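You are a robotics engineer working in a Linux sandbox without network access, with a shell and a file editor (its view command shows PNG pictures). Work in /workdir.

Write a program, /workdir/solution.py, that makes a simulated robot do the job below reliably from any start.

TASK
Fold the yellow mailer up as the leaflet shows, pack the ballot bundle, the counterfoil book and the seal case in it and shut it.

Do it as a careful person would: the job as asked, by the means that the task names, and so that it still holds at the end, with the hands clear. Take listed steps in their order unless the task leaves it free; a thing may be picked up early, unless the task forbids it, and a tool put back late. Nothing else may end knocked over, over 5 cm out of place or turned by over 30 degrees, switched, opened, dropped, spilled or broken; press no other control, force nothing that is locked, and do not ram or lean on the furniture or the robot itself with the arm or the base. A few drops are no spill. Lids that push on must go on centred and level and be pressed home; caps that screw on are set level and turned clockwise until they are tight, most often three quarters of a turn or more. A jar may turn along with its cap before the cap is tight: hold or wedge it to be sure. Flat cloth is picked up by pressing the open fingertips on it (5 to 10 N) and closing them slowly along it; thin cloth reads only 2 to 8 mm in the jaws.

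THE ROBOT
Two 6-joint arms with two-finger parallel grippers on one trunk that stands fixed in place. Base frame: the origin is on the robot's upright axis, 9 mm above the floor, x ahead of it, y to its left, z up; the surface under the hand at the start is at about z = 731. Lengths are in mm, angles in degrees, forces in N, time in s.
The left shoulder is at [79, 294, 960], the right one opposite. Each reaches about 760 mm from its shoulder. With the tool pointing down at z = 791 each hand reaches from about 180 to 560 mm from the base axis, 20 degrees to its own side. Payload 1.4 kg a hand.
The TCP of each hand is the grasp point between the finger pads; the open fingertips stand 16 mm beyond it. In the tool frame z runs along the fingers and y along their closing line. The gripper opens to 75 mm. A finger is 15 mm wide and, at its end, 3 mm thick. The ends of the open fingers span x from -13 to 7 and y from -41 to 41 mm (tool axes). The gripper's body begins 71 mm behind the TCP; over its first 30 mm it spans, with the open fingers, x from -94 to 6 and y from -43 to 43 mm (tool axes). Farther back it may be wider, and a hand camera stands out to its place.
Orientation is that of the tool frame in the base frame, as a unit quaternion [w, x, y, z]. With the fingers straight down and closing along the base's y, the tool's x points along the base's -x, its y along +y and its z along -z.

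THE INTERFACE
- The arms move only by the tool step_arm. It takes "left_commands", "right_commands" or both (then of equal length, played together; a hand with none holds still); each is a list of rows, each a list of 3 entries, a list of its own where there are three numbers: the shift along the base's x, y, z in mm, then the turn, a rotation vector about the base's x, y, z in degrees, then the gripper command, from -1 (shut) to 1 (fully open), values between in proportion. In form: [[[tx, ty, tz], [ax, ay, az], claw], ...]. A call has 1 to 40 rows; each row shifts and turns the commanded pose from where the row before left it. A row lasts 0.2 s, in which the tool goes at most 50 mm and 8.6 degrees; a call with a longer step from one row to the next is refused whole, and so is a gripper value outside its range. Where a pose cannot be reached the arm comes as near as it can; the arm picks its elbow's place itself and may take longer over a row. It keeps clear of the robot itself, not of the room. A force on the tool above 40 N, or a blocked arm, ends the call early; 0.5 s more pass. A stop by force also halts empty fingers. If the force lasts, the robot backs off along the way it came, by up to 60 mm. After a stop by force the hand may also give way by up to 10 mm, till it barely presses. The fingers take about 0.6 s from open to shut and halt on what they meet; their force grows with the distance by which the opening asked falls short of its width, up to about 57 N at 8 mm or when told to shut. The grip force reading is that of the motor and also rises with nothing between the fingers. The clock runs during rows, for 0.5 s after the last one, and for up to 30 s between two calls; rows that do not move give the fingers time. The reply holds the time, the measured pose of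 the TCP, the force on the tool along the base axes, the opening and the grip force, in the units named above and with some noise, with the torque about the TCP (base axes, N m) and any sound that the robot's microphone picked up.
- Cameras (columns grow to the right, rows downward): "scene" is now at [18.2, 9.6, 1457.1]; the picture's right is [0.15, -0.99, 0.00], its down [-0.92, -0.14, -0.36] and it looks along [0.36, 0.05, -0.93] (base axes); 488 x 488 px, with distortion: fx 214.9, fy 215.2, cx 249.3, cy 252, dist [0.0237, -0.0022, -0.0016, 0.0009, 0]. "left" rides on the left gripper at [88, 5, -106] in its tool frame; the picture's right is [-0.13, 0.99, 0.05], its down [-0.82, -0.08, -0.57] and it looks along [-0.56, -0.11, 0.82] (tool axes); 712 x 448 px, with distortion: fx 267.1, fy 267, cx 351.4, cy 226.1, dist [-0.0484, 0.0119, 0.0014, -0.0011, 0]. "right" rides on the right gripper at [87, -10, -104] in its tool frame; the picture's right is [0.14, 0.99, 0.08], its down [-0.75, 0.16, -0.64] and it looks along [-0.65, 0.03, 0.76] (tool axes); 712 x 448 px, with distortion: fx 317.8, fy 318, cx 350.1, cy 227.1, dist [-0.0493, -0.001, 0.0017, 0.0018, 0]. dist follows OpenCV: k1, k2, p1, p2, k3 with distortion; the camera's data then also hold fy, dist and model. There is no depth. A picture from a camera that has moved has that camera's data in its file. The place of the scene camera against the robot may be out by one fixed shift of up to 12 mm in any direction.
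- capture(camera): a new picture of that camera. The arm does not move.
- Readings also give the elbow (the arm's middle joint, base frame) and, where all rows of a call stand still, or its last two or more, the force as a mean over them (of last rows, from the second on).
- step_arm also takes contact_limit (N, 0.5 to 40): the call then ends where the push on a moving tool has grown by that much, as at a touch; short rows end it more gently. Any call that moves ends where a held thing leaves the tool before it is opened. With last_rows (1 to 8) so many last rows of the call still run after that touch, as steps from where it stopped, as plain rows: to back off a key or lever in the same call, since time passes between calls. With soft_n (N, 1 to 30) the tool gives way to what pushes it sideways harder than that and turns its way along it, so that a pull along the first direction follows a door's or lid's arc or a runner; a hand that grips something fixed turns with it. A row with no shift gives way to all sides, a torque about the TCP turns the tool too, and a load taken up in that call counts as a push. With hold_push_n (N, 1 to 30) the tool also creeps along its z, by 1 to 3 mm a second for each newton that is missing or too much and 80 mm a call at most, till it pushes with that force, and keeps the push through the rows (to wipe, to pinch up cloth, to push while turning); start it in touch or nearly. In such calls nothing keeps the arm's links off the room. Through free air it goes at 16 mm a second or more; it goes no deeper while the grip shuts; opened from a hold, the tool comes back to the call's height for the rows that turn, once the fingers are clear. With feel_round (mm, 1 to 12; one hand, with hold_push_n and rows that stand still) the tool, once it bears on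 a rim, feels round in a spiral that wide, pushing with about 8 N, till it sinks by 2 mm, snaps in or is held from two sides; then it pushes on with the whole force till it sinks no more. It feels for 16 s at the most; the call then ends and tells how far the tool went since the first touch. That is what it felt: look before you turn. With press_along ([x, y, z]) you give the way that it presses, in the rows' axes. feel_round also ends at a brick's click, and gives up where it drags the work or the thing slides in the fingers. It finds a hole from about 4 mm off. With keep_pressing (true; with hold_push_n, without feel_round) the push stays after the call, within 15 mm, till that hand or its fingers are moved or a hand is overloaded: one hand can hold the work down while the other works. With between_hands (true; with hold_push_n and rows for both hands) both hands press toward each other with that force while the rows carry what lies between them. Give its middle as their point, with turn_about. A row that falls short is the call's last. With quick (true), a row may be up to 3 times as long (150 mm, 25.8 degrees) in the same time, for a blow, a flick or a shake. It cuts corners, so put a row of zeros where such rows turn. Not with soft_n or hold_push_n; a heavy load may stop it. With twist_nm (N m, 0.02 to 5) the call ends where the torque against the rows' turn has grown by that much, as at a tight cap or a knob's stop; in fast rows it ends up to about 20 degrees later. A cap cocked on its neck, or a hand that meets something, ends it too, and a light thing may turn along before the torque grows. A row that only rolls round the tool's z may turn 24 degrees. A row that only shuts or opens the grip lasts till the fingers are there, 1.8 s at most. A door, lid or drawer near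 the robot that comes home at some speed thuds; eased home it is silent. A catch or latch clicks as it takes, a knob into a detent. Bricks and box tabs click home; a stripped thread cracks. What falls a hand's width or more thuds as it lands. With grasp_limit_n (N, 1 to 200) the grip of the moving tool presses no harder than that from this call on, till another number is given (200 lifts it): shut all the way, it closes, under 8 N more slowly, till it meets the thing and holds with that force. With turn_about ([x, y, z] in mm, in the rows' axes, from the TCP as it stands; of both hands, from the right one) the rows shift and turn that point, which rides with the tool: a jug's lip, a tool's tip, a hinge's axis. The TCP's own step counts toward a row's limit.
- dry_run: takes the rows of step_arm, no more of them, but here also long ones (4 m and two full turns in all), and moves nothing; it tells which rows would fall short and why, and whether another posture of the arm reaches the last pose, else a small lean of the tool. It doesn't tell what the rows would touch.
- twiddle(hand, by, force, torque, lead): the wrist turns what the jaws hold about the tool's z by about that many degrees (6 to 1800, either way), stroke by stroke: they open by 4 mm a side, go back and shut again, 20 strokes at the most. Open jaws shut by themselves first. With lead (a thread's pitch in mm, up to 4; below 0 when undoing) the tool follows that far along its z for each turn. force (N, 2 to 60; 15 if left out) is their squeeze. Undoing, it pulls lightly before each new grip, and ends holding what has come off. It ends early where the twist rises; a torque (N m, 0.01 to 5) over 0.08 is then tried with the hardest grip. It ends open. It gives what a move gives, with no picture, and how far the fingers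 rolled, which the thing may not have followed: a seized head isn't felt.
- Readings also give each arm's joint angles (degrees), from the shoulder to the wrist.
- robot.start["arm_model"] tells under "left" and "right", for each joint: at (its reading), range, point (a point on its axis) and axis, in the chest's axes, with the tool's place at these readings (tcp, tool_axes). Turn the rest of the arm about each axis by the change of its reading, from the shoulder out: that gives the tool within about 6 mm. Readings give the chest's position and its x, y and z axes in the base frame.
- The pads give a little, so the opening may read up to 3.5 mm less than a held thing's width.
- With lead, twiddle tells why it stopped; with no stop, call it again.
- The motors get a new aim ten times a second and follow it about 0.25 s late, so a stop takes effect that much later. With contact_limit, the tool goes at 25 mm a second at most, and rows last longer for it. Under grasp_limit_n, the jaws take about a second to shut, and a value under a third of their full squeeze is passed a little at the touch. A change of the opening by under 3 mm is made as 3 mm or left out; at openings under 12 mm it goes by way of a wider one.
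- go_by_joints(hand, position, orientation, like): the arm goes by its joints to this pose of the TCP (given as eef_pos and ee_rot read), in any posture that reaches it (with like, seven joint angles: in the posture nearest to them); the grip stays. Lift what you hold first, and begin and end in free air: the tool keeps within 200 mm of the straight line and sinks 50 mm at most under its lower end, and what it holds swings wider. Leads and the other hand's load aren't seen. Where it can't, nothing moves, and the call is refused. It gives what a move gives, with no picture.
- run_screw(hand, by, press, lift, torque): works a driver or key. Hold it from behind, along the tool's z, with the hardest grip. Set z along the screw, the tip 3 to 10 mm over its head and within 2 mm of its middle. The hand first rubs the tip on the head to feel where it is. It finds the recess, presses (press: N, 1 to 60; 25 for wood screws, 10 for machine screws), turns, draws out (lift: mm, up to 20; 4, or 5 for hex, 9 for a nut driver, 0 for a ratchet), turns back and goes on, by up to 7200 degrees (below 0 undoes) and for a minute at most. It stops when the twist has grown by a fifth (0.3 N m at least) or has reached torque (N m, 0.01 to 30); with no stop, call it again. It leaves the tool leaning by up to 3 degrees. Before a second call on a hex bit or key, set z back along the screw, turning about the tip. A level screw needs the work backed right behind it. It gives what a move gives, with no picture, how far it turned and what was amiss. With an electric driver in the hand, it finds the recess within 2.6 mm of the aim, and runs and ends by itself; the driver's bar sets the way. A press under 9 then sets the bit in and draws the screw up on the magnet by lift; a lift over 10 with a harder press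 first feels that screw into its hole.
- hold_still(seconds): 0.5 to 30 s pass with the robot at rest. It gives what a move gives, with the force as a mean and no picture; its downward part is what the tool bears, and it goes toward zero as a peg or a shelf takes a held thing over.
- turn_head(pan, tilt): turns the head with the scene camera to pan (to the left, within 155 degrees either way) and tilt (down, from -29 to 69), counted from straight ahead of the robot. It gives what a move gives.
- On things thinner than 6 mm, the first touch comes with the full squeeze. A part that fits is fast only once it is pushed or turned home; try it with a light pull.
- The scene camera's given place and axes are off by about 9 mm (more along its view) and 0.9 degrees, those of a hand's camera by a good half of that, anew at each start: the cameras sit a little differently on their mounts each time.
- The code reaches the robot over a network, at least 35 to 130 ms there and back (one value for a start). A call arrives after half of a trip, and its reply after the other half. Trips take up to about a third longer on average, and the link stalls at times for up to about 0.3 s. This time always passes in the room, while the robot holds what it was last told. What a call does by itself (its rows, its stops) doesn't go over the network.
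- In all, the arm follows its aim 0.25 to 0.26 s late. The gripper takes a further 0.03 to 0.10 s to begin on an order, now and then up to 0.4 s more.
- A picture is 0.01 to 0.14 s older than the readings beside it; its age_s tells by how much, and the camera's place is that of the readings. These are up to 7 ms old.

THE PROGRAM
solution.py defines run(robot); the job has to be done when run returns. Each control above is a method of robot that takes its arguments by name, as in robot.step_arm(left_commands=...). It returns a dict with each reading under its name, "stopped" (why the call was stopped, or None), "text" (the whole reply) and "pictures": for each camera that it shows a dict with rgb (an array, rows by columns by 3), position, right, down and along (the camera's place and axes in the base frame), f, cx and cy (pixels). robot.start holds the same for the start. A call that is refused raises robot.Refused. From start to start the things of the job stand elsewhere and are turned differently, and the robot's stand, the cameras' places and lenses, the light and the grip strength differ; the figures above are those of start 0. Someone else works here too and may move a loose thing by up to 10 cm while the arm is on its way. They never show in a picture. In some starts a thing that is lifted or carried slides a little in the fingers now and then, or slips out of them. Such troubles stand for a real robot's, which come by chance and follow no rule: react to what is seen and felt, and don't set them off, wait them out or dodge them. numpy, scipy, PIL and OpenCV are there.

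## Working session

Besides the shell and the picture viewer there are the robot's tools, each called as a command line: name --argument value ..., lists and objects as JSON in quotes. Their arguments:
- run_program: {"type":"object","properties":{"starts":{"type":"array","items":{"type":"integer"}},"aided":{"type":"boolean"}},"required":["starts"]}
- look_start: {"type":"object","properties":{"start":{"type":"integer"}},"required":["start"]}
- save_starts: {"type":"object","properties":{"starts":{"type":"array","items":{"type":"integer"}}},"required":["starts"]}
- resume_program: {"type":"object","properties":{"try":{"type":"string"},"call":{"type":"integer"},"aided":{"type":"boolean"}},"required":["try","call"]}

Start 0 reads:
t: 0.0
left_eef_pos: [336.0, 204.5, 943.6]
left_ee_rot: [0.0, 0.001, 1.0, -0.003]
left_ft_force: [-0.3, -0.1, 0.1]
left_ft_torque: [0.0, -0.01, 0.02]
left_opening: 74.9
left_finger_force: 0.1
left_joint angles: [16.5, 13.9, 0.0, 97.2, 68.7, 89.7, 16.4]
left_elbow: [139.9, 276.0, 1215.9]
right_eef_pos: [358.3, -475.9, 943.1]
right_ee_rot: [0.003, 0.002, 1.0, -0.007]
right_ft_force: [-0.1, 0.7, -0.2]
right_ft_torque: [0.0, 0.03, 0.0]
right_opening: 74.9
right_finger_force: 0.0
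right_joint angles: [-27.0, 24.7, 0.0, 82.7, 71.9, 90.5, -26.8]
right_elbow: [176.1, -359.0, 1199.9]
chest position: [0.0, 0.0, 960.0]
chest axes: [[1.0, 0.0002, 0.0], [-0.0002, 1.0, 0.0], [0.0, 0.0, 1.0]]
head pan, tilt: [8.5, 68.8]
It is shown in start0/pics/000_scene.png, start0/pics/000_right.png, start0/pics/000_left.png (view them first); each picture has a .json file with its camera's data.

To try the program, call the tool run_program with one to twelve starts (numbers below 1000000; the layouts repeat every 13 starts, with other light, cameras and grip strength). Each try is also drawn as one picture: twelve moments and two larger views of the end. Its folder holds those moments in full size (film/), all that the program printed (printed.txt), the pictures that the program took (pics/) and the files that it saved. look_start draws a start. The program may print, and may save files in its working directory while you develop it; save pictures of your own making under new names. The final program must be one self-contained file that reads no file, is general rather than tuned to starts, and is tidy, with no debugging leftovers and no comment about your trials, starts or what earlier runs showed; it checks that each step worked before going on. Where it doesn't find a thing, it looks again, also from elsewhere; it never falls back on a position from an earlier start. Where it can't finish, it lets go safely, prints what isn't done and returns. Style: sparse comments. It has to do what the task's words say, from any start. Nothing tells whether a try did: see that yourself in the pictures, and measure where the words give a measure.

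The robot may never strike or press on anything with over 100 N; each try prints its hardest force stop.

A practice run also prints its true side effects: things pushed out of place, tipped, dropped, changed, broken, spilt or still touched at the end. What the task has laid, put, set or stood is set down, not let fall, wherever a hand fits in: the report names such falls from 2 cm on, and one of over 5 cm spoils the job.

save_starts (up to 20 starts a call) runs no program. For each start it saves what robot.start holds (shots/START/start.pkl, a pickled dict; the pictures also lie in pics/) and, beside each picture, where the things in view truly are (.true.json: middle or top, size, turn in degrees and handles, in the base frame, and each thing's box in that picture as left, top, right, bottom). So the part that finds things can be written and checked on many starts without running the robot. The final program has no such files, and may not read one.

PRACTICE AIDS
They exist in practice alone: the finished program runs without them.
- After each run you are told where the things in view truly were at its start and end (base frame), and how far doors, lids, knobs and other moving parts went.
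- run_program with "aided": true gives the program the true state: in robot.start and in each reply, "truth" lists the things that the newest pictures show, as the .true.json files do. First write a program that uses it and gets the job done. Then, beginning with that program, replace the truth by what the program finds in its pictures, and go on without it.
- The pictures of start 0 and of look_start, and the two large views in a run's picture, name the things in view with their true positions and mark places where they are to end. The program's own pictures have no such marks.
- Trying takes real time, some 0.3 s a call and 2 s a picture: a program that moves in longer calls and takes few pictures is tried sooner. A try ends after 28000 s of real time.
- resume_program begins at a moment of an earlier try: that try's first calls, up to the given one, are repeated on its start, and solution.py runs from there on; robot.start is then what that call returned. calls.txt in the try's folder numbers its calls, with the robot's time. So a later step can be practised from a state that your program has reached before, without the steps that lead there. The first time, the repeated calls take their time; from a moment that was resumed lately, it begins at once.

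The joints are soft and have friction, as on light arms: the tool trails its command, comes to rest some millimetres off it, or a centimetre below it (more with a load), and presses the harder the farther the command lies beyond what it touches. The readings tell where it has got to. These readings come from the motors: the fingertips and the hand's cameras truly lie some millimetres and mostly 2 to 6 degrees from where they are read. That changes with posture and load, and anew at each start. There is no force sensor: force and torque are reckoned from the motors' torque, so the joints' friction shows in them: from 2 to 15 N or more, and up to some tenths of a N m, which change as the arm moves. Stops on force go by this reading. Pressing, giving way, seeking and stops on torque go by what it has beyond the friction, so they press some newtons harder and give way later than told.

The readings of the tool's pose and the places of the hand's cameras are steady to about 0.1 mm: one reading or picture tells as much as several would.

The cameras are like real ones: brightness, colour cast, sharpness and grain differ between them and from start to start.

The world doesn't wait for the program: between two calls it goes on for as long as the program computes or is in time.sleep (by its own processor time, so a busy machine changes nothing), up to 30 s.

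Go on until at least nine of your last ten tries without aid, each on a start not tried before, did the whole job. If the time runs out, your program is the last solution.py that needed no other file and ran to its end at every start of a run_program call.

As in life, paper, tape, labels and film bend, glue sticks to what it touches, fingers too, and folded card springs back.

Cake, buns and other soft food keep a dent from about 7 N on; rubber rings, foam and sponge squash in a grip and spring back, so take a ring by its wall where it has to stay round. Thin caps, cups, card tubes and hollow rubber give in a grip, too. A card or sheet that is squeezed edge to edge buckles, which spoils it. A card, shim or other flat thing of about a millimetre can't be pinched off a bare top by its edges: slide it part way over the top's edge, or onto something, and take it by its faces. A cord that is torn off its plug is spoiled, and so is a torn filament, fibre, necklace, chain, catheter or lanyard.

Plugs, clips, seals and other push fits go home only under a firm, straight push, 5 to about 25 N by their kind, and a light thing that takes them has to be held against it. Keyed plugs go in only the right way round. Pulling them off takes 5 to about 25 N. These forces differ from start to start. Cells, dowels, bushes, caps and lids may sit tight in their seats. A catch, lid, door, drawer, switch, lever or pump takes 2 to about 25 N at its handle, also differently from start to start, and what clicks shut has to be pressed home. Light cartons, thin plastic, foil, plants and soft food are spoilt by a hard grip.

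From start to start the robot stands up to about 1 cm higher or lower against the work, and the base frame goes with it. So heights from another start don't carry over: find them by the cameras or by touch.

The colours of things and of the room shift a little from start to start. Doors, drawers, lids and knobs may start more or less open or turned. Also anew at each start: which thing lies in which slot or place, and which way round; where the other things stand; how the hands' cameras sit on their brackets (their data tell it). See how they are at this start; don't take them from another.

```bash
cd /workdir && ls -laR . | head -50 && cat start0/pics/*.json; nproc; free -g; python3 -c "import cv2, scipy, numpy; print(cv2.__version__, scipy.__version__, numpy.__version__)"; python3 --version
```

```text
.:
total 16
drwxr-xr-x  4 agent agent 4096 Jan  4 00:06 .
drwxr-xr-x 22 root  root  4096 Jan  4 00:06 ..
drwxr-xr-x  2 agent agent 4096 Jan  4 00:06 pics
drwxr-xr-x  3 agent agent 4096 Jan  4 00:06 start0

./pics:
total 8
drwxr-xr-x 2 agent agent 4096 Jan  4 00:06 .
drwxr-xr-x 4 agent agent 4096 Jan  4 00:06 ..

./start0:
total 12
drwxr-xr-x 3 agent agent 4096 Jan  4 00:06 .
drwxr-xr-x 4 agent agent 4096 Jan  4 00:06 ..
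drwxr-xr-x 2 agent agent 4096 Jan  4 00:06 pics

./start0/pics:
total 1100
drwxr-xr-x 2 agent agent   4096 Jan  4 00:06 .
drwxr-xr-x 3 agent agent   4096 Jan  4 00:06 ..
-rw-r--r-- 1 agent agent    276 Jan  1  1970 000_left.json
-rw-r--r-- 1 agent agent 375979 Jan  1  1970 000_left.png
-rw-r--r-- 1 agent agent    275 Jan  1  1970 000_right.json
-rw-r--r-- 1 agent agent 410212 Jan  1  1970 000_right.png
-rw-r--r-- 1 agent agent    270 Jan  1  1970 000_scene.json
-rw-r--r-- 1 agent agent 313181 Jan  1  1970 000_scene.png
{"position": [248.7, 210.6, 1049.8], "right": [0.1282, 0.9902, -0.0561], "down": [0.8181, -0.0737, 0.5704], "along": [0.5607, -0.119, -0.8194], "f": 267.1, "cx": 351.4, "cy": 226.1, "fy": 267.0, "dist": [-0.0484, 0.0119, 0.0014, -0.0011, 0], "model": "radial", "age_s": 0.117}{"position": [270.0, -484.6, 1047.4], "right": [-0.1336, 0.9861, -0.0989], "down": [0.7448, 0.1657, 0.6464], "along": [0.6538, 0.0127, -0.7566], "f": 317.8, "cx": 350.1, "cy": 227.1, "fy": 318.0, "dist": [-0.0493, -0.001, 0.0017, 0.0018, 0], "model": "radial", "age_s": 0.13}{"position": [18.2, 9.6, 1457.1], "right": [0.1479, -0.989, 0.0], "down": [-0.9218, -0.1379, -0.3624], "along": [0.3584, 0.0536, -0.932], "f": 214.9, "cx": 249.3, "cy": 252.0, "fy": 215.2, "dist": [0.0237, -0.0022, -0.0016, 0.0009, 0], "model": "radial", "age_s": 0.106}2
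               total        used        free      shared  buff/cache   available
Mem:               3           0           3           0           0           3
Swap:              0           0           0
4.12.0 1.16.1 2.3.5
Python 3.13.15
```

View /workdir/start0/pics/000_scene.png

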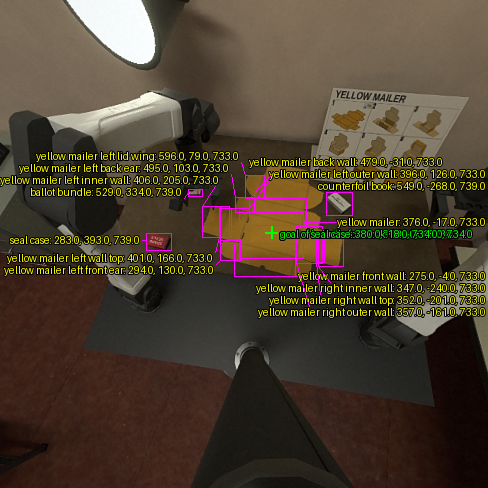

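View /workdir/start0/pics/000_right.png

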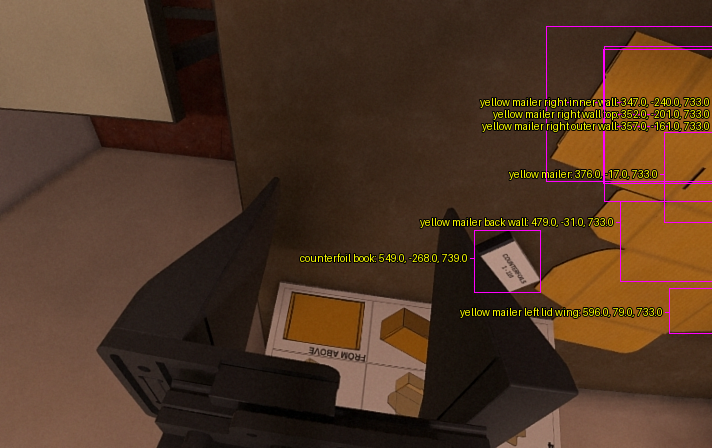

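View /workdir/start0/pics/000_left.png

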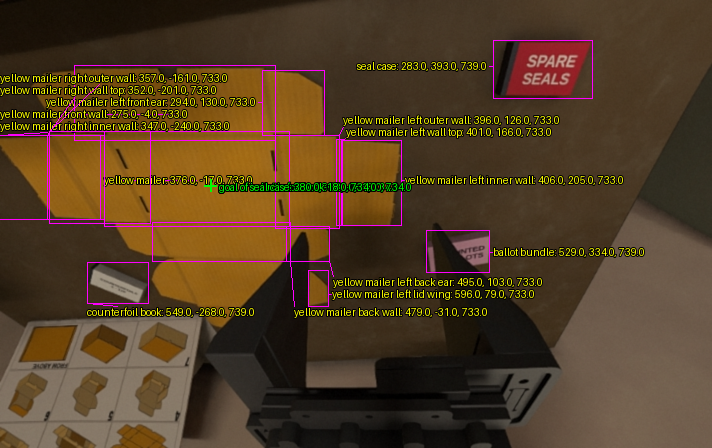

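save_starts --starts '[0,1,2,3,4,5,6,7,8,9,10,11,12]'

```text
shots/0: start.pkl, pics/000_scene.true.json, pics/000_right.true.json, pics/000_left.true.json
shots/1: start.pkl, pics/000_scene.true.json, pics/000_right.true.json, pics/000_left.true.json
shots/2: start.pkl, pics/000_scene.true.json, pics/000_right.true.json, pics/000_left.true.json
shots/3: start.pkl, pics/000_scene.true.json, pics/000_right.true.json, pics/000_left.true.json
shots/4: start.pkl, pics/000_scene.true.json, pics/000_right.true.json, pics/000_left.true.json
shots/5: start.pkl, pics/000_scene.true.json, pics/000_right.true.json, pics/000_left.true.json
shots/6: start.pkl, pics/000_scene.true.json, pics/000_right.true.json, pics/000_left.true.json
shots/7: start.pkl, pics/000_scene.true.json, pics/000_right.true.json, pics/000_left.true.json
shots/8: start.pkl, pics/000_scene.true.json, pics/000_right.true.json, pics/000_left.true.json
shots/9: start.pkl, pics/000_scene.true.json, pics/000_right.true.json, pics/000_left.true.json
shots/10: start.pkl, pics/000_scene.true.json, pics/000_right.true.json, pics/000_left.true.json
shots/11: start.pkl, pics/000_scene.true.json, pics/000_right.true.json, pics/000_left.true.json
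shots/12: start.pkl, pics/000_scene.true.json, pics/000_right.true.json, pics/000_left.true.json
```

```bash
cd /workdir && ls shots/0 shots/0/pics; cat shots/0/pics/000_scene.true.json; echo; cat shots/0/pics/000_left.true.json; echo; python3 -c "
import pickle
d=pickle.load(open('shots/0/start.pkl','rb'))
for k,v in d.items():
    if k!='pictures': print(k, v)
for k,v in d['pictures'].items(): print(k,{a:(b if a!='rgb' else b.shape) for a,b in v.items()})
"
```

```text
shots/0:
pics
start.pkl

shots/0/pics:
000_left.json
000_left.png
000_left.true.json
000_right.json
000_right.png
000_right.true.json
000_scene.json
000_scene.png
000_scene.true.json
{"time_s": 0.0, "things": [{"name": "yellow mailer", "centre": [376.0, -17.0, 733.0], "size": [216.0, 133.0, 3.0], "yaw": -98.0, "tilt": 0, "foot_top_z": [731.0, 734.0], "box": [239, 212, 303, 258]}, {"name": "ballot bundle", "centre": [529.0, 334.0, 739.0], "size": [90.0, 54.0, 16.0], "yaw": 98.0, "tilt": 0, "foot_top_z": [731.0, 747.0], "box": [188, 189, 202, 196]}, {"name": "yellow mailer inside", "top": [380.0, -18.0, 734.0], "size": [172.0, 106.0], "yaw": -98.0}, {"name": "counterfoil book", "centre": [549.0, -268.0, 739.0], "size": [90.0, 46.0, 16.0], "yaw": 46.0, "tilt": 0, "foot_top_z": [731.0, 747.0], "box": [326, 192, 352, 215]}, {"name": "seal case", "centre": [283.0, 393.0, 739.0], "size": [75.0, 48.0, 16.0], "yaw": 85.0, "tilt": 0, "foot_top_z": [731.0, 747.0], "box": [146, 233, 171, 250]}, {"name": "yellow mailer left inner wall", "centre": [406.0, 205.0, 733.0], "handles": [[410.0, 233.0, 733.0]], "moves": "turns", "axis": [0.99, -0.13, 0.0], "pivot": [401.0, 169.0, 733.0], "now": 0.0, "shut_open": [90.0, 0.0], "box": [202, 206, 229, 237]}, {"name": "yellow mailer left wall top", "centre": [401.0, 166.0, 733.0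], "moves": "turns", "axis": [0.99, -0.13, 0.0], "pivot": [400.0, 162.0, 733.0], "now": 0.0, "shut_open": [90.0, 0.0], "box": [219, 208, 231, 237]}, {"name": "yellow mailer left front ear", "centre": [294.0, 130.0, 733.0], "handles": [[301.0, 153.0, 733.0]], "moves": "turns", "axis": [0.99, -0.13, 0.0], "pivot": [288.0, 100.0, 733.0], "now": -0.0, "shut_open": [90.0, 0.0], "box": [220, 240, 240, 260]}, {"name": "yellow mailer left outer wall", "centre": [396.0, 126.0, 733.0], "moves": "turns", "axis": [0.99, -0.13, 0.0], "pivot": [391.0, 90.0, 733.0], "now": 0.0, "shut_open": [90.0, 0.0], "box": [220, 208, 249, 243]}, {"name": "yellow mailer left back ear", "centre": [495.0, 103.0, 733.0], "handles": [[494.0, 128.0, 733.0]], "moves": "turns", "axis": [0.99, -0.13, 0.0], "pivot": [493.0, 73.0, 733.0], "now": 0.0, "shut_open": [90.0, 0.0], "box": [235, 197, 254, 212]}, {"name": "yellow mailer front wall", "centre": [275.0, -4.0, 733.0], "moves": "turns", "axis": [0.13, 0.99, 0.0], "pivot": [311.0, -9.0, 733.0], "now": 0.0, "shut_open": [90.0, 0.0], "box": [234, 243, 295, 276]}, {"name": "yellow mailer right inner wall", "centre": [347.0, -240.0, 733.0], "handles": [[343.0, -268.0, 733.0]], "moves": "turns", "axis": [-0.99, 0.13, 0.0], "pivot": [352.0, -204.0, 733.0], "now": 0.0, "shut_open": [90.0, 0.0], "box": [318, 232, 343, 266]}, {"name": "yellow mailer right wall top", "centre": [352.0, -201.0, 733.0], "moves": "turns", "axis": [-0.99, 0.13, 0.0], "pivot": [353.0, -197.0, 733.0], "now": 0.0, "shut_open": [90.0, 0.0], "box": [316, 231, 324, 262]}, {"name": "yellow mailer back wall", "centre": [479.0, -31.0, 733.0], "moves": "turns", "axis": [-0.13, -0.99, 0.0], "pivot": [442.0, -26.0, 733.0], "now": 0.0, "shut_open": [90.0, 0.0], "box": [249, 198, 306, 225]}, {"name":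 "yellow mailer left lid wing", "centre": [596.0, 79.0, 733.0], "handles": [[613.0, 105.0, 733.0]], "moves": "turns", "axis": [0.99, -0.13, 0.0], "pivot": [590.0, 52.0, 733.0], "now": 0.0, "shut_open": [90.0, 0.0], "box": [245, 175, 264, 198]}, {"name": "yellow mailer right outer wall", "centre": [357.0, -161.0, 733.0], "moves": "turns", "axis": [-0.99, 0.13, 0.0], "pivot": [362.0, -125.0, 733.0], "now": -0.0, "shut_open": [90.0, 0.0], "box": [296, 226, 322, 263]}]}
{"time_s": 0.0, "things": [{"name": "yellow mailer", "centre": [376.0, -17.0, 733.0], "size": [216.0, 133.0, 3.0], "yaw": -98.0, "tilt": 0, "foot_top_z": [731.0, 734.0], "box": [104, 131, 289, 226]}, {"name": "ballot bundle", "centre": [529.0, 334.0, 739.0], "size": [90.0, 54.0, 16.0], "yaw": 98.0, "tilt": 0, "foot_top_z": [731.0, 747.0], "box": [426, 230, 489, 272]}, {"name": "yellow mailer inside", "top": [380.0, -18.0, 734.0], "size": [172.0, 106.0], "yaw": -98.0}, {"name": "counterfoil book", "centre": [549.0, -268.0, 739.0], "size": [90.0, 46.0, 16.0], "yaw": 46.0, "tilt": 0, "foot_top_z": [731.0, 747.0], "box": [87, 262, 148, 303]}, {"name": "seal case", "centre": [283.0, 393.0, 739.0], "size": [75.0, 48.0, 16.0], "yaw": 85.0, "tilt": 0, "foot_top_z": [731.0, 747.0], "box": [493, 40, 592, 98]}, {"name": "yellow mailer left inner wall", "centre": [406.0, 205.0, 733.0], "handles": [[410.0, 233.0, 733.0]], "moves": "turns", "axis": [0.99, -0.13, 0.0], "pivot": [401.0, 169.0, 733.0], "now": 0.0, "shut_open": [90.0, 0.0], "box": [341, 140, 401, 225]}, {"name": "yellow mailer left wall top", "centre": [401.0, 166.0, 733.0], "moves": "turns", "axis": [0.99, -0.13, 0.0], "pivot": [400.0, 162.0, 733.0], "now": 0.0, "shut_open": [90.0, 0.0], "box": [336, 139, 342, 225]}, {"name": "yellow mailer left front ear", "centre":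 [294.0, 130.0, 733.0], "handles": [[301.0, 153.0, 733.0]], "moves": "turns", "axis": [0.99, -0.13, 0.0], "pivot": [288.0, 100.0, 733.0], "now": -0.0, "shut_open": [90.0, 0.0], "box": [262, 70, 324, 135]}, {"name": "yellow mailer left outer wall", "centre": [396.0, 126.0, 733.0], "moves": "turns", "axis": [0.99, -0.13, 0.0], "pivot": [391.0, 90.0, 733.0], "now": 0.0, "shut_open": [90.0, 0.0], "box": [275, 135, 339, 228]}, {"name": "yellow mailer left back ear", "centre": [495.0, 103.0, 733.0], "handles": [[494.0, 128.0, 733.0]], "moves": "turns", "axis": [0.99, -0.13, 0.0], "pivot": [493.0, 73.0, 733.0], "now": 0.0, "shut_open": [90.0, 0.0], "box": [286, 226, 329, 261]}, {"name": "yellow mailer front wall", "centre": [275.0, -4.0, 733.0], "moves": "turns", "axis": [0.13, 0.99, 0.0], "pivot": [311.0, -9.0, 733.0], "now": 0.0, "shut_open": [90.0, 0.0], "box": [74, 65, 275, 140]}, {"name": "yellow mailer right inner wall", "centre": [347.0, -240.0, 733.0], "handles": [[343.0, -268.0, 733.0]], "moves": "turns", "axis": [-0.99, 0.13, 0.0], "pivot": [352.0, -204.0, 733.0], "now": 0.0, "shut_open": [90.0, 0.0], "box": [-6, 135, 100, 219]}, {"name": "yellow mailer right wall top", "centre": [352.0, -201.0, 733.0], "moves": "turns", "axis": [-0.99, 0.13, 0.0], "pivot": [353.0, -197.0, 733.0], "now": 0.0, "shut_open": [90.0, 0.0], "box": [47, 135, 104, 219]}, {"name": "yellow mailer back wall", "centre": [479.0, -31.0, 733.0], "moves": "turns", "axis": [-0.13, -0.99, 0.0], "pivot": [442.0, -26.0, 733.0], "now": 0.0, "shut_open": [90.0, 0.0], "box": [152, 222, 290, 261]}, {"name": "yellow mailer left lid wing", "centre": [596.0, 79.0, 733.0], "handles": [[613.0, 105.0, 733.0]], "moves": "turns", "axis": [0.99, -0.13, 0.0], "pivot": [590.0, 52.0, 733.0], "now": 0.0, "shut_open": [90.0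, 0.0], "box": [308, 270, 328, 306]}, {"name": "yellow mailer right outer wall", "centre": [357.0, -161.0, 733.0], "moves": "turns", "axis": [-0.99, 0.13, 0.0], "pivot": [362.0, -125.0, 733.0], "now": -0.0, "shut_open": [90.0, 0.0], "box": [49, 131, 150, 223]}]}
stopped None
text t: 0.0
left_eef_pos: [336.0, 204.5, 943.6]
left_ee_rot: [0.0, 0.001, 1.0, -0.003]
left_ft_force: [-0.3, -0.1, 0.1]
left_ft_torque: [0.0, -0.01, 0.02]
left_opening: 74.9
left_finger_force: 0.1
left_joint angles: [16.5, 13.9, 0.0, 97.2, 68.7, 89.7, 16.4]
left_elbow: [139.9, 276.0, 1215.9]
right_eef_pos: [358.3, -475.9, 943.1]
right_ee_rot: [0.003, 0.002, 1.0, -0.007]
right_ft_force: [-0.1, 0.7, -0.2]
right_ft_torque: [0.0, 0.03, 0.0]
right_opening: 74.9
right_finger_force: 0.0
right_joint angles: [-27.0, 24.7, 0.0, 82.7, 71.9, 90.5, -26.8]
right_elbow: [176.1, -359.0, 1199.9]
chest position: [0.0, 0.0, 960.0]
chest axes: [[1.0, 0.0002, 0.0], [-0.0002, 1.0, 0.0], [0.0, 0.0, 1.0]]
head pan, tilt: [8.5, 68.8]
t 0.0
left_eef_pos [336.0, 204.5, 943.6]
left_ee_rot [0.0, 0.001, 1.0, -0.003]
left_ft_force [-0.3, -0.1, 0.1]
left_ft_torque [0.0, -0.01, 0.02]
left_opening 74.9
left_finger_force 0.1
left_joint angles [16.5, 13.9, 0.0, 97.2, 68.7, 89.7, 16.4]
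left_elbow [139.9, 276.0, 1215.9]
right_eef_pos [358.3, -475.9, 943.1]
right_ee_rot [0.003, 0.002, 1.0, -0.007]
right_ft_force [-0.1, 0.7, -0.2]
right_ft_torque [0.0, 0.03, 0.0]
right_opening 74.9
right_finger_force 0.0
right_joint angles [-27.0, 24.7, 0.0, 82.7, 71.9, 90.5, -26.8]
right_elbow [176.1, -359.0, 1199.9]
chest position [0.0, 0.0, 960.0]
chest axes [[1.0, 0.0002, 0.0], [-0.0002, 1.0, 0.0], [0.0, 0.0, 1.0]]
head pan, tilt [8.5, 68.8]
arm_model {'left': {'at': [16.48, 13.91, 0.0, 97.23, 68.73, 89.66, 16.39], 'range': [[-148.0, 173.0], [-88.0, 118.0], [0.0, 0.0], [2.0, 175.0], [-88.0, 88.0], [2.0, 178.0], [-118.0, 118.0]], 'point': [[60.0, 300.0, -40.9], [79.2, 294.3, 0.0], [79.2, 294.3, 0.0], [140.0, 276.3, 256.3], [379.9, 205.3, 223.9], [417.9, 194.1, 150.0], [380.1, 205.1, 114.6]], 'axis': [[0.0, 0.0, -1.0], [0.2837, 0.9589, 0.0], [0.0, 0.0, 0.0], [0.2837, 0.9589, 0.0], [0.2837, 0.9589, 0.0], [0.9589, -0.2837, 0.0022], [-0.0005, 0.0064, 1.0]], 'slides': [False, False, False, False, False, False, False], 'tcp': [336.1, 204.3, -16.5], 'tool_axes': [[-1.0, 0.0016, -0.0005], [0.0016, 1.0, -0.0064], [0.0005, -0.0064, -1.0]]}, 'right': {'at': [-27.02, 24.73, 0.0, 82.73, 71.86, 90.51, -26.84], 'range': [[-148.0, 173.0], [-88.0, 118.0], [0.0, 0.0], [2.0, 175.0], [-88.0, 88.0], [2.0, 178.0], [-118.0, 118.0]], 'point': [[60.0, -300.0, -40.9], [77.8, -309.1, 0.0], [77.8, -309.1, 0.0], [176.2, -359.2, 239.8], [400.5, -473.6, 223.5], [436.4, -492.0, 149.9], [401.5, -474.5, 114.2]], 'axis': [[0.0, 0.0, 1.0], [0.4543, 0.8908, 0.0], [0.0, 0.0, 0.0], [0.4543, 0.8908, 0.0], [0.4543, 0.8908, 0.0], [-0.8908, 0.4543, -0.0118], [0.0064, -0.0133, -0.9999]], 'slides': [False, False, False, False, False, False, False], 'tcp': [358.3, -476.1, -17.1], 'tool_axes': [[-1.0, 0.0031, -0.0065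], [0.0032, 0.9999, -0.0133], [0.0064, -0.0133, -0.9999]]}}
scene {'position': array([  18.2,    9.6, 1457.1]), 'right': array([ 0.1479, -0.989 ,  0.    ]), 'down': array([-0.9218, -0.1379, -0.3624]), 'along': array([ 0.3584,  0.0536, -0.932 ]), 'f': 214.9, 'cx': 249.3, 'cy': 252.0, 'fy': 215.2, 'dist': array([ 0.0237, -0.0022, -0.0016,  0.0009,  0.    ]), 'model': 'radial', 'age_s': 0.106, 'rgb': (488, 488, 3)}
right {'position': array([ 270. , -484.6, 1047.4]), 'right': array([-0.1336,  0.9861, -0.0989]), 'down': array([0.7448, 0.1657, 0.6464]), 'along': array([ 0.6538,  0.0127, -0.7566]), 'f': 317.8, 'cx': 350.1, 'cy': 227.1, 'fy': 318.0, 'dist': array([-0.0493, -0.001 ,  0.0017,  0.0018,  0.    ]), 'model': 'radial', 'age_s': 0.13, 'rgb': (448, 712, 3)}
left {'position': array([ 248.7,  210.6, 1049.8]), 'right': array([ 0.1282,  0.9902, -0.0561]), 'down': array([ 0.8181, -0.0737,  0.5704]), 'along': array([ 0.5607, -0.119 , -0.8194]), 'f': 267.1, 'cx': 351.4, 'cy': 226.1, 'fy': 267.0, 'dist': array([-0.0484,  0.0119,  0.0014, -0.0011,  0.    ]), 'model': 'radial', 'age_s': 0.117, 'rgb': (448, 712, 3)}
```

```bash
cd /workdir && mkdir -p tmp && cat > tmp/summ.py <<'E'
import json,pickle,glob,sys
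import numpy as np
from PIL import Image
ims=[]
for s in range(13):
    d=pickle.load(open(f'shots/{s}/start.pkl','rb'))
    T={}
    for c in ('scene','left','right'):
        for t in json.load(open(f'shots/{s}/pics/000_{c}.true.json'))['things']: T[t['name']]=t
    print('---',s,d['left_eef_pos'],d['right_eef_pos'],d['head pan, tilt'],[ (c,d['pictures'][c]['rgb'].shape,d['pictures'][c]['f']) for c in d['pictures']])
    for n in ('yellow mailer','ballot bundle','counterfoil book','seal case','yellow mailer inside'):
        t=T.get(n)
        if t: print('  ',n,t.get('centre',t.get('top')),t['size'],t['yaw'])
    print('  ',[n.replace('yellow mailer ','') for n in T if n not in ('yellow mailer','ballot bundle','counterfoil book','seal case','yellow mailer inside')])
    ims.append(d['pictures']['scene']['rgb'])
W=Image.new('RGB',(488*4,330*4))
for i,im in enumerate(ims): W.paste(Image.fromarray(im[40:370]),(488*(i%4),330*(i//4)))
W.save('tmp/all.png')
E
python3 tmp/summ.py
```

```text
--- 0 [336.0, 204.5, 943.6] [358.3, -475.9, 943.1] [8.5, 68.8] [('scene', (488, 488, 3), 214.9), ('right', (448, 712, 3), 317.8), ('left', (448, 712, 3), 267.1)]
   yellow mailer [376.0, -17.0, 733.0] [216.0, 133.0, 3.0] -98.0
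   ballot bundle [529.0, 334.0, 739.0] [90.0, 54.0, 16.0] 98.0
   counterfoil book [549.0, -268.0, 739.0] [90.0, 46.0, 16.0] 46.0
   seal case [283.0, 393.0, 739.0] [75.0, 48.0, 16.0] 85.0
   yellow mailer inside [380.0, -18.0, 734.0] [172.0, 106.0] -98.0
   ['left inner wall', 'left wall top', 'left front ear', 'left outer wall', 'left back ear', 'front wall', 'right inner wall', 'right wall top', 'back wall', 'left lid wing', 'right outer wall']
--- 1 [360.6, 472.9, 942.0] [348.5, -184.0, 943.0] [-16.4, 60.9] [('scene', (488, 488, 3), 201.6), ('right', (448, 712, 3), 304.7), ('left', (448, 712, 3), 287.5)]
   yellow mailer [393.0, -127.0, 733.0] [216.0, 133.0, 3.0] -87.0
   ballot bundle [598.0, 215.0, 739.0] [90.0, 54.0, 16.0] 31.0
   counterfoil book [619.0, 84.0, 739.0] [90.0, 46.0, 16.0] -165.0
   seal case [498.0, -422.0, 739.0] [75.0, 48.0, 16.0] -43.0
   yellow mailer inside [397.0, -127.0, 734.0] [172.0, 106.0] -87.0
   ['front wall', 'right front ear', 'right outer wall', 'right wall top', 'back wall', 'right back ear', 'right inner wall', 'left front ear', 'left outer wall', 'left back ear', 'left wall top']
--- 2 [336.7, 332.5, 982.7] [272.6, 4.3, 954.5] [16.2, 51.7] [('scene', (488, 488, 3), 187.8), ('right', (448, 712, 3), 269.2), ('left', (448, 712, 3), 342.1)]
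   yellow mailer [405.0, 147.0, 744.0] [216.0, 133.0, 3.0] -83.0
   ballot bundle [606.0, 421.0, 750.0] [90.0, 54.0, 16.0] 79.0
   counterfoil book [472.0, -287.0, 750.0] [90.0, 46.0, 16.0] -18.0
   seal case [417.0, 557.0, 750.0] [75.0, 48.0, 16.0] -45.0
   yellow mailer inside [409.0, 148.0, 745.0] [172.0, 106.0] -83.0
   ['right front ear', 'left wall top', 'front wall', 'left inner wall', 'left outer wall', 'left front ear', 'right outer wall', 'right wall top', 'right inner wall', 'left back ear', 'right back ear']
--- 3 [297.2, 153.3, 996.5] [299.1, -146.1, 987.3] [-6.5, 61.2] [('scene', (488, 488, 3), 227.8), ('right', (448, 712, 3), 318.5), ('left', (448, 712, 3), 265.9)]
   yellow mailer [409.0, -86.0, 747.0] [216.0, 133.0, 3.0] -80.0
   ballot bundle [350.0, 406.0, 753.0] [90.0, 54.0, 16.0] 54.0
   counterfoil book [287.0, -505.0, 753.0] [90.0, 46.0, 16.0] 94.0
   seal case [588.0, 281.0, 753.0] [75.0, 48.0, 16.0] 7.0
   yellow mailer inside [413.0, -85.0, 748.0] [172.0, 106.0] -80.0
   ['front wall', 'right front ear', 'left inner wall', 'left wall top', 'left front ear', 'left outer wall', 'right outer wall', 'right wall top', 'right inner wall', 'left back ear', 'back wall']
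--- 4 [341.0, 201.0, 947.1] [326.7, -70.9, 947.9] [3.5, 65.1] [('scene', (488, 488, 3), 207.8), ('right', (448, 712, 3), 335.8), ('left', (448, 712, 3), 262.8)]
   yellow mailer [328.0, 6.0, 737.0] [216.0, 133.0, 3.0] -83.0
   ballot bundle [310.0, 371.0, 743.0] [90.0, 54.0, 16.0] 10.0
   counterfoil book [461.0, -371.0, 743.0] [90.0, 46.0, 16.0] 94.0
   seal case [419.0, 287.0, 743.0] [75.0, 48.0, 16.0] 99.0
   yellow mailer inside [332.0, 6.0, 738.0] [172.0, 106.0] -83.0
   ['left wall top', 'left inner wall', 'left outer wall', 'right outer wall', 'left back ear', 'right wall top', 'right front ear', 'front wall', 'right back ear', 'back wall', 'right inner wall']
--- 5 [320.9, 88.4, 960.6] [348.7, -185.2, 959.9] [-16.9, 63.2] [('scene', (488, 488, 3), 252.2), ('right', (448, 712, 3), 297.9), ('left', (448, 712, 3), 297.6)]
   yellow mailer [403.0, -46.0, 748.0] [216.0, 133.0, 3.0] -87.0
   ballot bundle [501.0, 243.0, 755.0] [90.0, 54.0, 16.0] -57.0
   counterfoil book [681.0, 256.0, 755.0] [90.0, 46.0, 16.0] 109.0
   seal case [340.0, -484.0, 755.0] [75.0, 48.0, 16.0] 71.0
   yellow mailer inside [407.0, -45.0, 750.0] [172.0, 106.0] -87.0
   ['left front ear', 'right front ear', 'right outer wall', 'right wall top', 'left outer wall', 'left wall top', 'right inner wall', 'left inner wall', 'front wall', 'right back ear', 'left back ear']
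--- 6 [314.3, 115.5, 961.5] [320.6, -230.1, 961.4] [-6.2, 65.0] [('scene', (488, 488, 3), 256.9), ('right', (448, 712, 3), 285.0), ('left', (448, 712, 3), 296.3)]
   yellow mailer [305.0, -95.0, 751.0] [216.0, 133.0, 3.0] -77.0
   ballot bundle [440.0, 167.0, 758.0] [90.0, 54.0, 16.0] -73.0
   counterfoil book [233.0, 263.0, 758.0] [90.0, 46.0, 16.0] -50.0
   seal case [394.0, -409.0, 758.0] [75.0, 48.0, 16.0] -104.0
   yellow mailer inside [309.0, -94.0, 753.0] [172.0, 106.0] -77.0
   ['right outer wall', 'right wall top', 'left wall top', 'left inner wall', 'left outer wall', 'left back ear', 'right inner wall', 'right front ear', 'right back ear', 'front wall', 'left lid wing']
--- 7 [244.2, 305.8, 994.5] [270.5, -14.0, 953.8] [13.0, 61.5] [('scene', (488, 488, 3), 255.1), ('right', (448, 712, 3), 301.8), ('left', (448, 712, 3), 306.2)]
   yellow mailer [408.0, 133.0, 742.0] [216.0, 133.0, 3.0] -112.0
   ballot bundle [374.0, -290.0, 749.0] [90.0, 54.0, 16.0] 0.0
   counterfoil book [297.0, 485.0, 749.0] [90.0, 46.0, 16.0] 135.0
   seal case [449.0, 475.0, 749.0] [75.0, 48.0, 16.0] -91.0
   yellow mailer inside [411.0, 132.0, 744.0] [172.0, 106.0] -112.0
   ['right wall top', 'right front ear', 'right inner wall', 'right outer wall', 'right back ear', 'left front ear', 'front wall', 'back wall', 'left outer wall', 'left wall top', 'right lid wing']
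--- 8 [283.7, 175.3, 998.0] [316.5, -101.7, 969.6] [1.9, 58.9] [('scene', (488, 488, 3), 205.0), ('right', (448, 712, 3), 312.1), ('left', (448, 712, 3), 306.4)]
   yellow mailer [413.0, 3.0, 732.0] [216.0, 133.0, 3.0] -59.0
   ballot bundle [379.0, -323.0, 738.0] [90.0, 54.0, 16.0] -178.0
   counterfoil book [446.0, 327.0, 738.0] [90.0, 46.0, 16.0] 106.0
   seal case [653.0, 295.0, 738.0] [75.0, 48.0, 16.0] 177.0
   yellow mailer inside [416.0, 5.0, 733.0] [172.0, 106.0] -59.0
   ['front wall', 'right front ear', 'left inner wall', 'left wall top', 'left outer wall', 'left front ear', 'right outer wall', 'left back ear', 'right wall top', 'right inner wall', 'back wall']
--- 9 [283.9, 179.3, 1015.1] [359.6, -159.9, 952.8] [5.7, 59.9] [('scene', (488, 488, 3), 245.0), ('right', (448, 712, 3), 290.5), ('left', (448, 712, 3), 303.0)]
   yellow mailer [422.0, -108.0, 741.0] [216.0, 133.0, 3.0] 27.0
   ballot bundle [462.0, 487.0, 748.0] [90.0, 54.0, 16.0] -72.0
   counterfoil book [482.0, -340.0, 748.0] [90.0, 46.0, 16.0] -23.0
   seal case [609.0, 348.0, 748.0] [75.0, 48.0, 16.0] -116.0
   yellow mailer inside [420.0, -105.0, 743.0] [172.0, 106.0] 27.0
   ['left outer wall', 'left front ear', 'left wall top', 'front wall', 'left back ear', 'left inner wall', 'back wall', 'tuck flap', 'lid', 'right outer wall', 'left lid wing']
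--- 10 [279.7, 571.0, 953.6] [270.9, -41.6, 953.2] [0.2, 57.6] [('scene', (488, 488, 3), 237.9), ('right', (448, 712, 3), 298.5), ('left', (448, 712, 3), 253.2)]
   yellow mailer [423.0, 74.0, 742.0] [216.0, 133.0, 3.0] 138.0
   ballot bundle [580.0, 318.0, 749.0] [90.0, 54.0, 16.0] 157.0
   counterfoil book [425.0, -389.0, 749.0] [90.0, 46.0, 16.0] -175.0
   seal case [436.0, 374.0, 749.0] [75.0, 48.0, 16.0] 131.0
   yellow mailer inside [420.0, 71.0, 744.0] [172.0, 106.0] 138.0
   ['lid', 'right lid wing', 'back wall', 'right back ear', 'tuck flap', 'left lid wing', 'left back ear', 'right outer wall', 'right wall top', 'right inner wall', 'left outer wall']
--- 11 [281.0, 274.0, 947.7] [271.7, -0.4, 950.1] [3.4, 60.8] [('scene', (488, 488, 3), 253.1), ('right', (448, 712, 3), 330.9), ('left', (448, 712, 3), 287.7)]
   yellow mailer [418.0, 143.0, 738.0] [216.0, 133.0, 3.0] -169.0
   ballot bundle [547.0, 353.0, 744.0] [90.0, 54.0, 16.0] -20.0
   counterfoil book [367.0, -268.0, 744.0] [90.0, 46.0, 16.0] -141.0
   seal case [372.0, 339.0, 744.0] [75.0, 48.0, 16.0] 107.0
   yellow mailer inside [419.0, 139.0, 739.0] [172.0, 106.0] -169.0
   ['right back ear', 'right front ear', 'right lid wing', 'right wall top', 'right outer wall', 'front wall', 'right inner wall', 'back wall', 'lid', 'left front ear', 'tuck flap']
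--- 12 [231.7, 501.1, 960.0] [269.2, -44.7, 961.8] [0.5, 53.4] [('scene', (488, 488, 3), 226.6), ('right', (448, 712, 3), 271.8), ('left', (448, 712, 3), 328.5)]
   yellow mailer [477.0, 59.0, 751.0] [216.0, 133.0, 3.0] -179.0
   ballot bundle [525.0, -356.0, 757.0] [90.0, 54.0, 16.0] -140.0
   counterfoil book [527.0, 286.0, 757.0] [90.0, 46.0, 16.0] 53.0
   seal case [451.0, 454.0, 757.0] [75.0, 48.0, 16.0] -140.0
   yellow mailer inside [477.0, 55.0, 752.0] [172.0, 106.0] -179.0
   ['right back ear', 'right inner wall', 'right wall top', 'right outer wall', 'right lid wing', 'back wall', 'right front ear', 'lid', 'tuck flap', 'front wall', 'left back ear']
```

View /workdir/tmp/all.png

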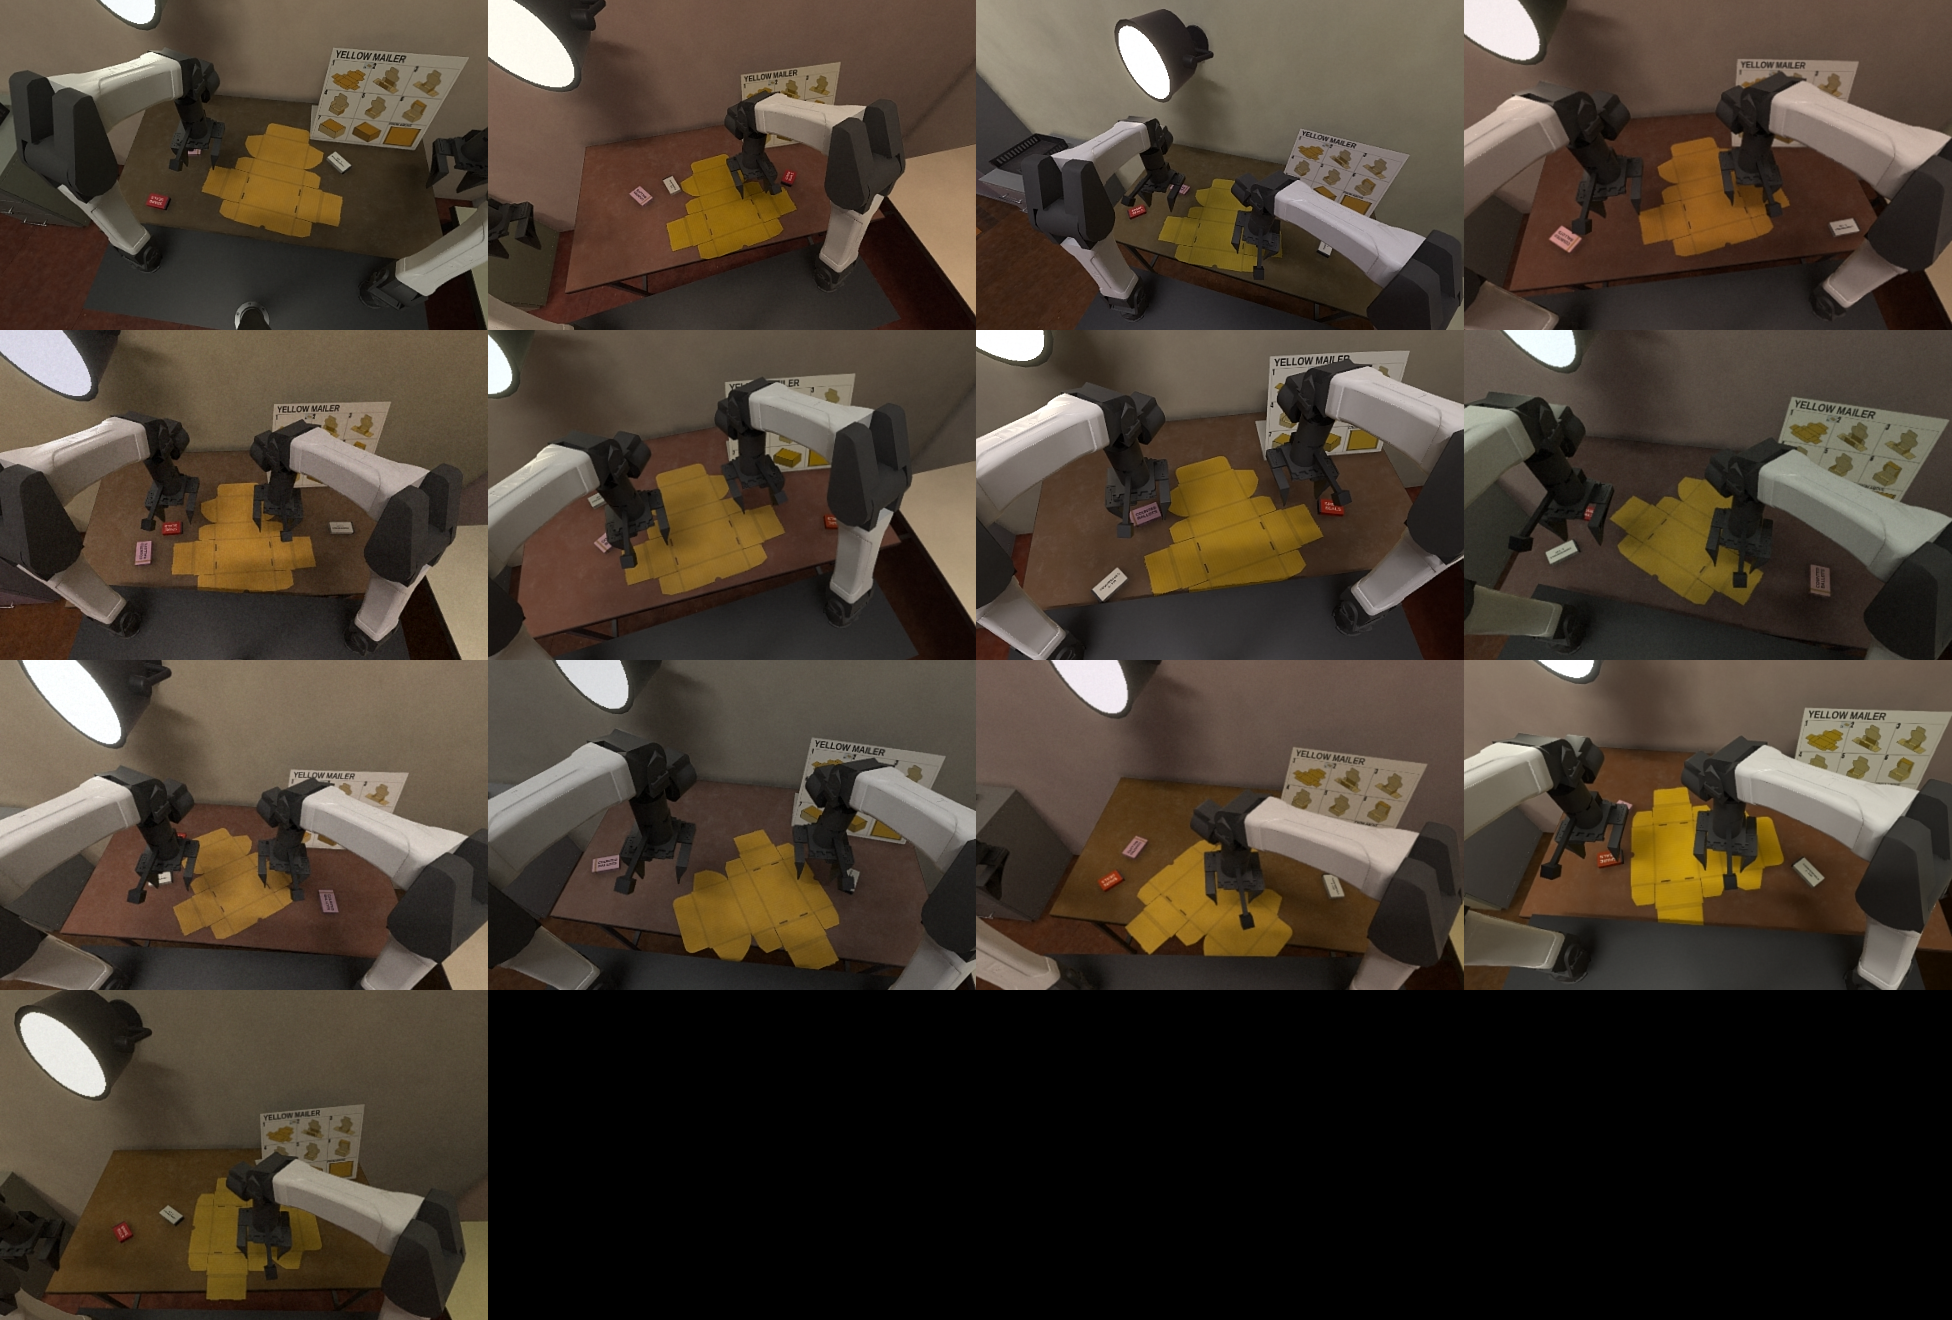

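```bash
cd /workdir && cat > solution.py <<'E'
import numpy as np, pickle
from scipy.spatial.transform import Rotation as Rot

def q2R(q): return Rot.from_quat([q[1],q[2],q[3],q[0]])
DOWN=Rot.from_matrix(np.diag([-1.,1,-1]))
def run(robot):
    s=robot.start
    cmd={h:[np.array(s[h+'_eef_pos']),q2R(s[h+'_ee_rot'])] for h in('left','right')}
    def go(h,p,R,g=1):
        p=np.array(p,float)
        d=p-cmd[h][0]; r=(R*cmd[h][1].inv()).as_rotvec(degrees=True)
        n=int(max(np.linalg.norm(d)/35,np.linalg.norm(r)/8))+1
        out=robot.step_arm(**{h+'_commands':[[list(d/n),list(r/n),g]]*n})
        cmd[h]=[p,R]
        print('GO',h,p,R.as_quat().round(3)); print(out['text']); print(list(out.keys()), list(out['pictures'].keys()))
        return out
    def cap(c):
        o=robot.capture(camera=c); print('CAP',c,o['text']); print(o.get('truth'))
    go('right',[520,-400,940],Rot.from_euler('y',-35,degrees=True)*DOWN)
    cap('right')
    go('right',[640,-400,1000],Rot.from_euler('y',-40,degrees=True)*DOWN)
    cap('right')
    go('left',[400,100,980],Rot.from_euler('y',20,degrees=True)*DOWN)
    cap('left')
    go('left',[300,450,950],DOWN)
    o=robot.turn_head(pan=0,tilt=60); print(o['text'])
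    cap('scene')
    o=robot.dry_run(left_commands=[[[500,0,0],[0,0,0],1]]); print(o)
E
```

```text
(no output)
```

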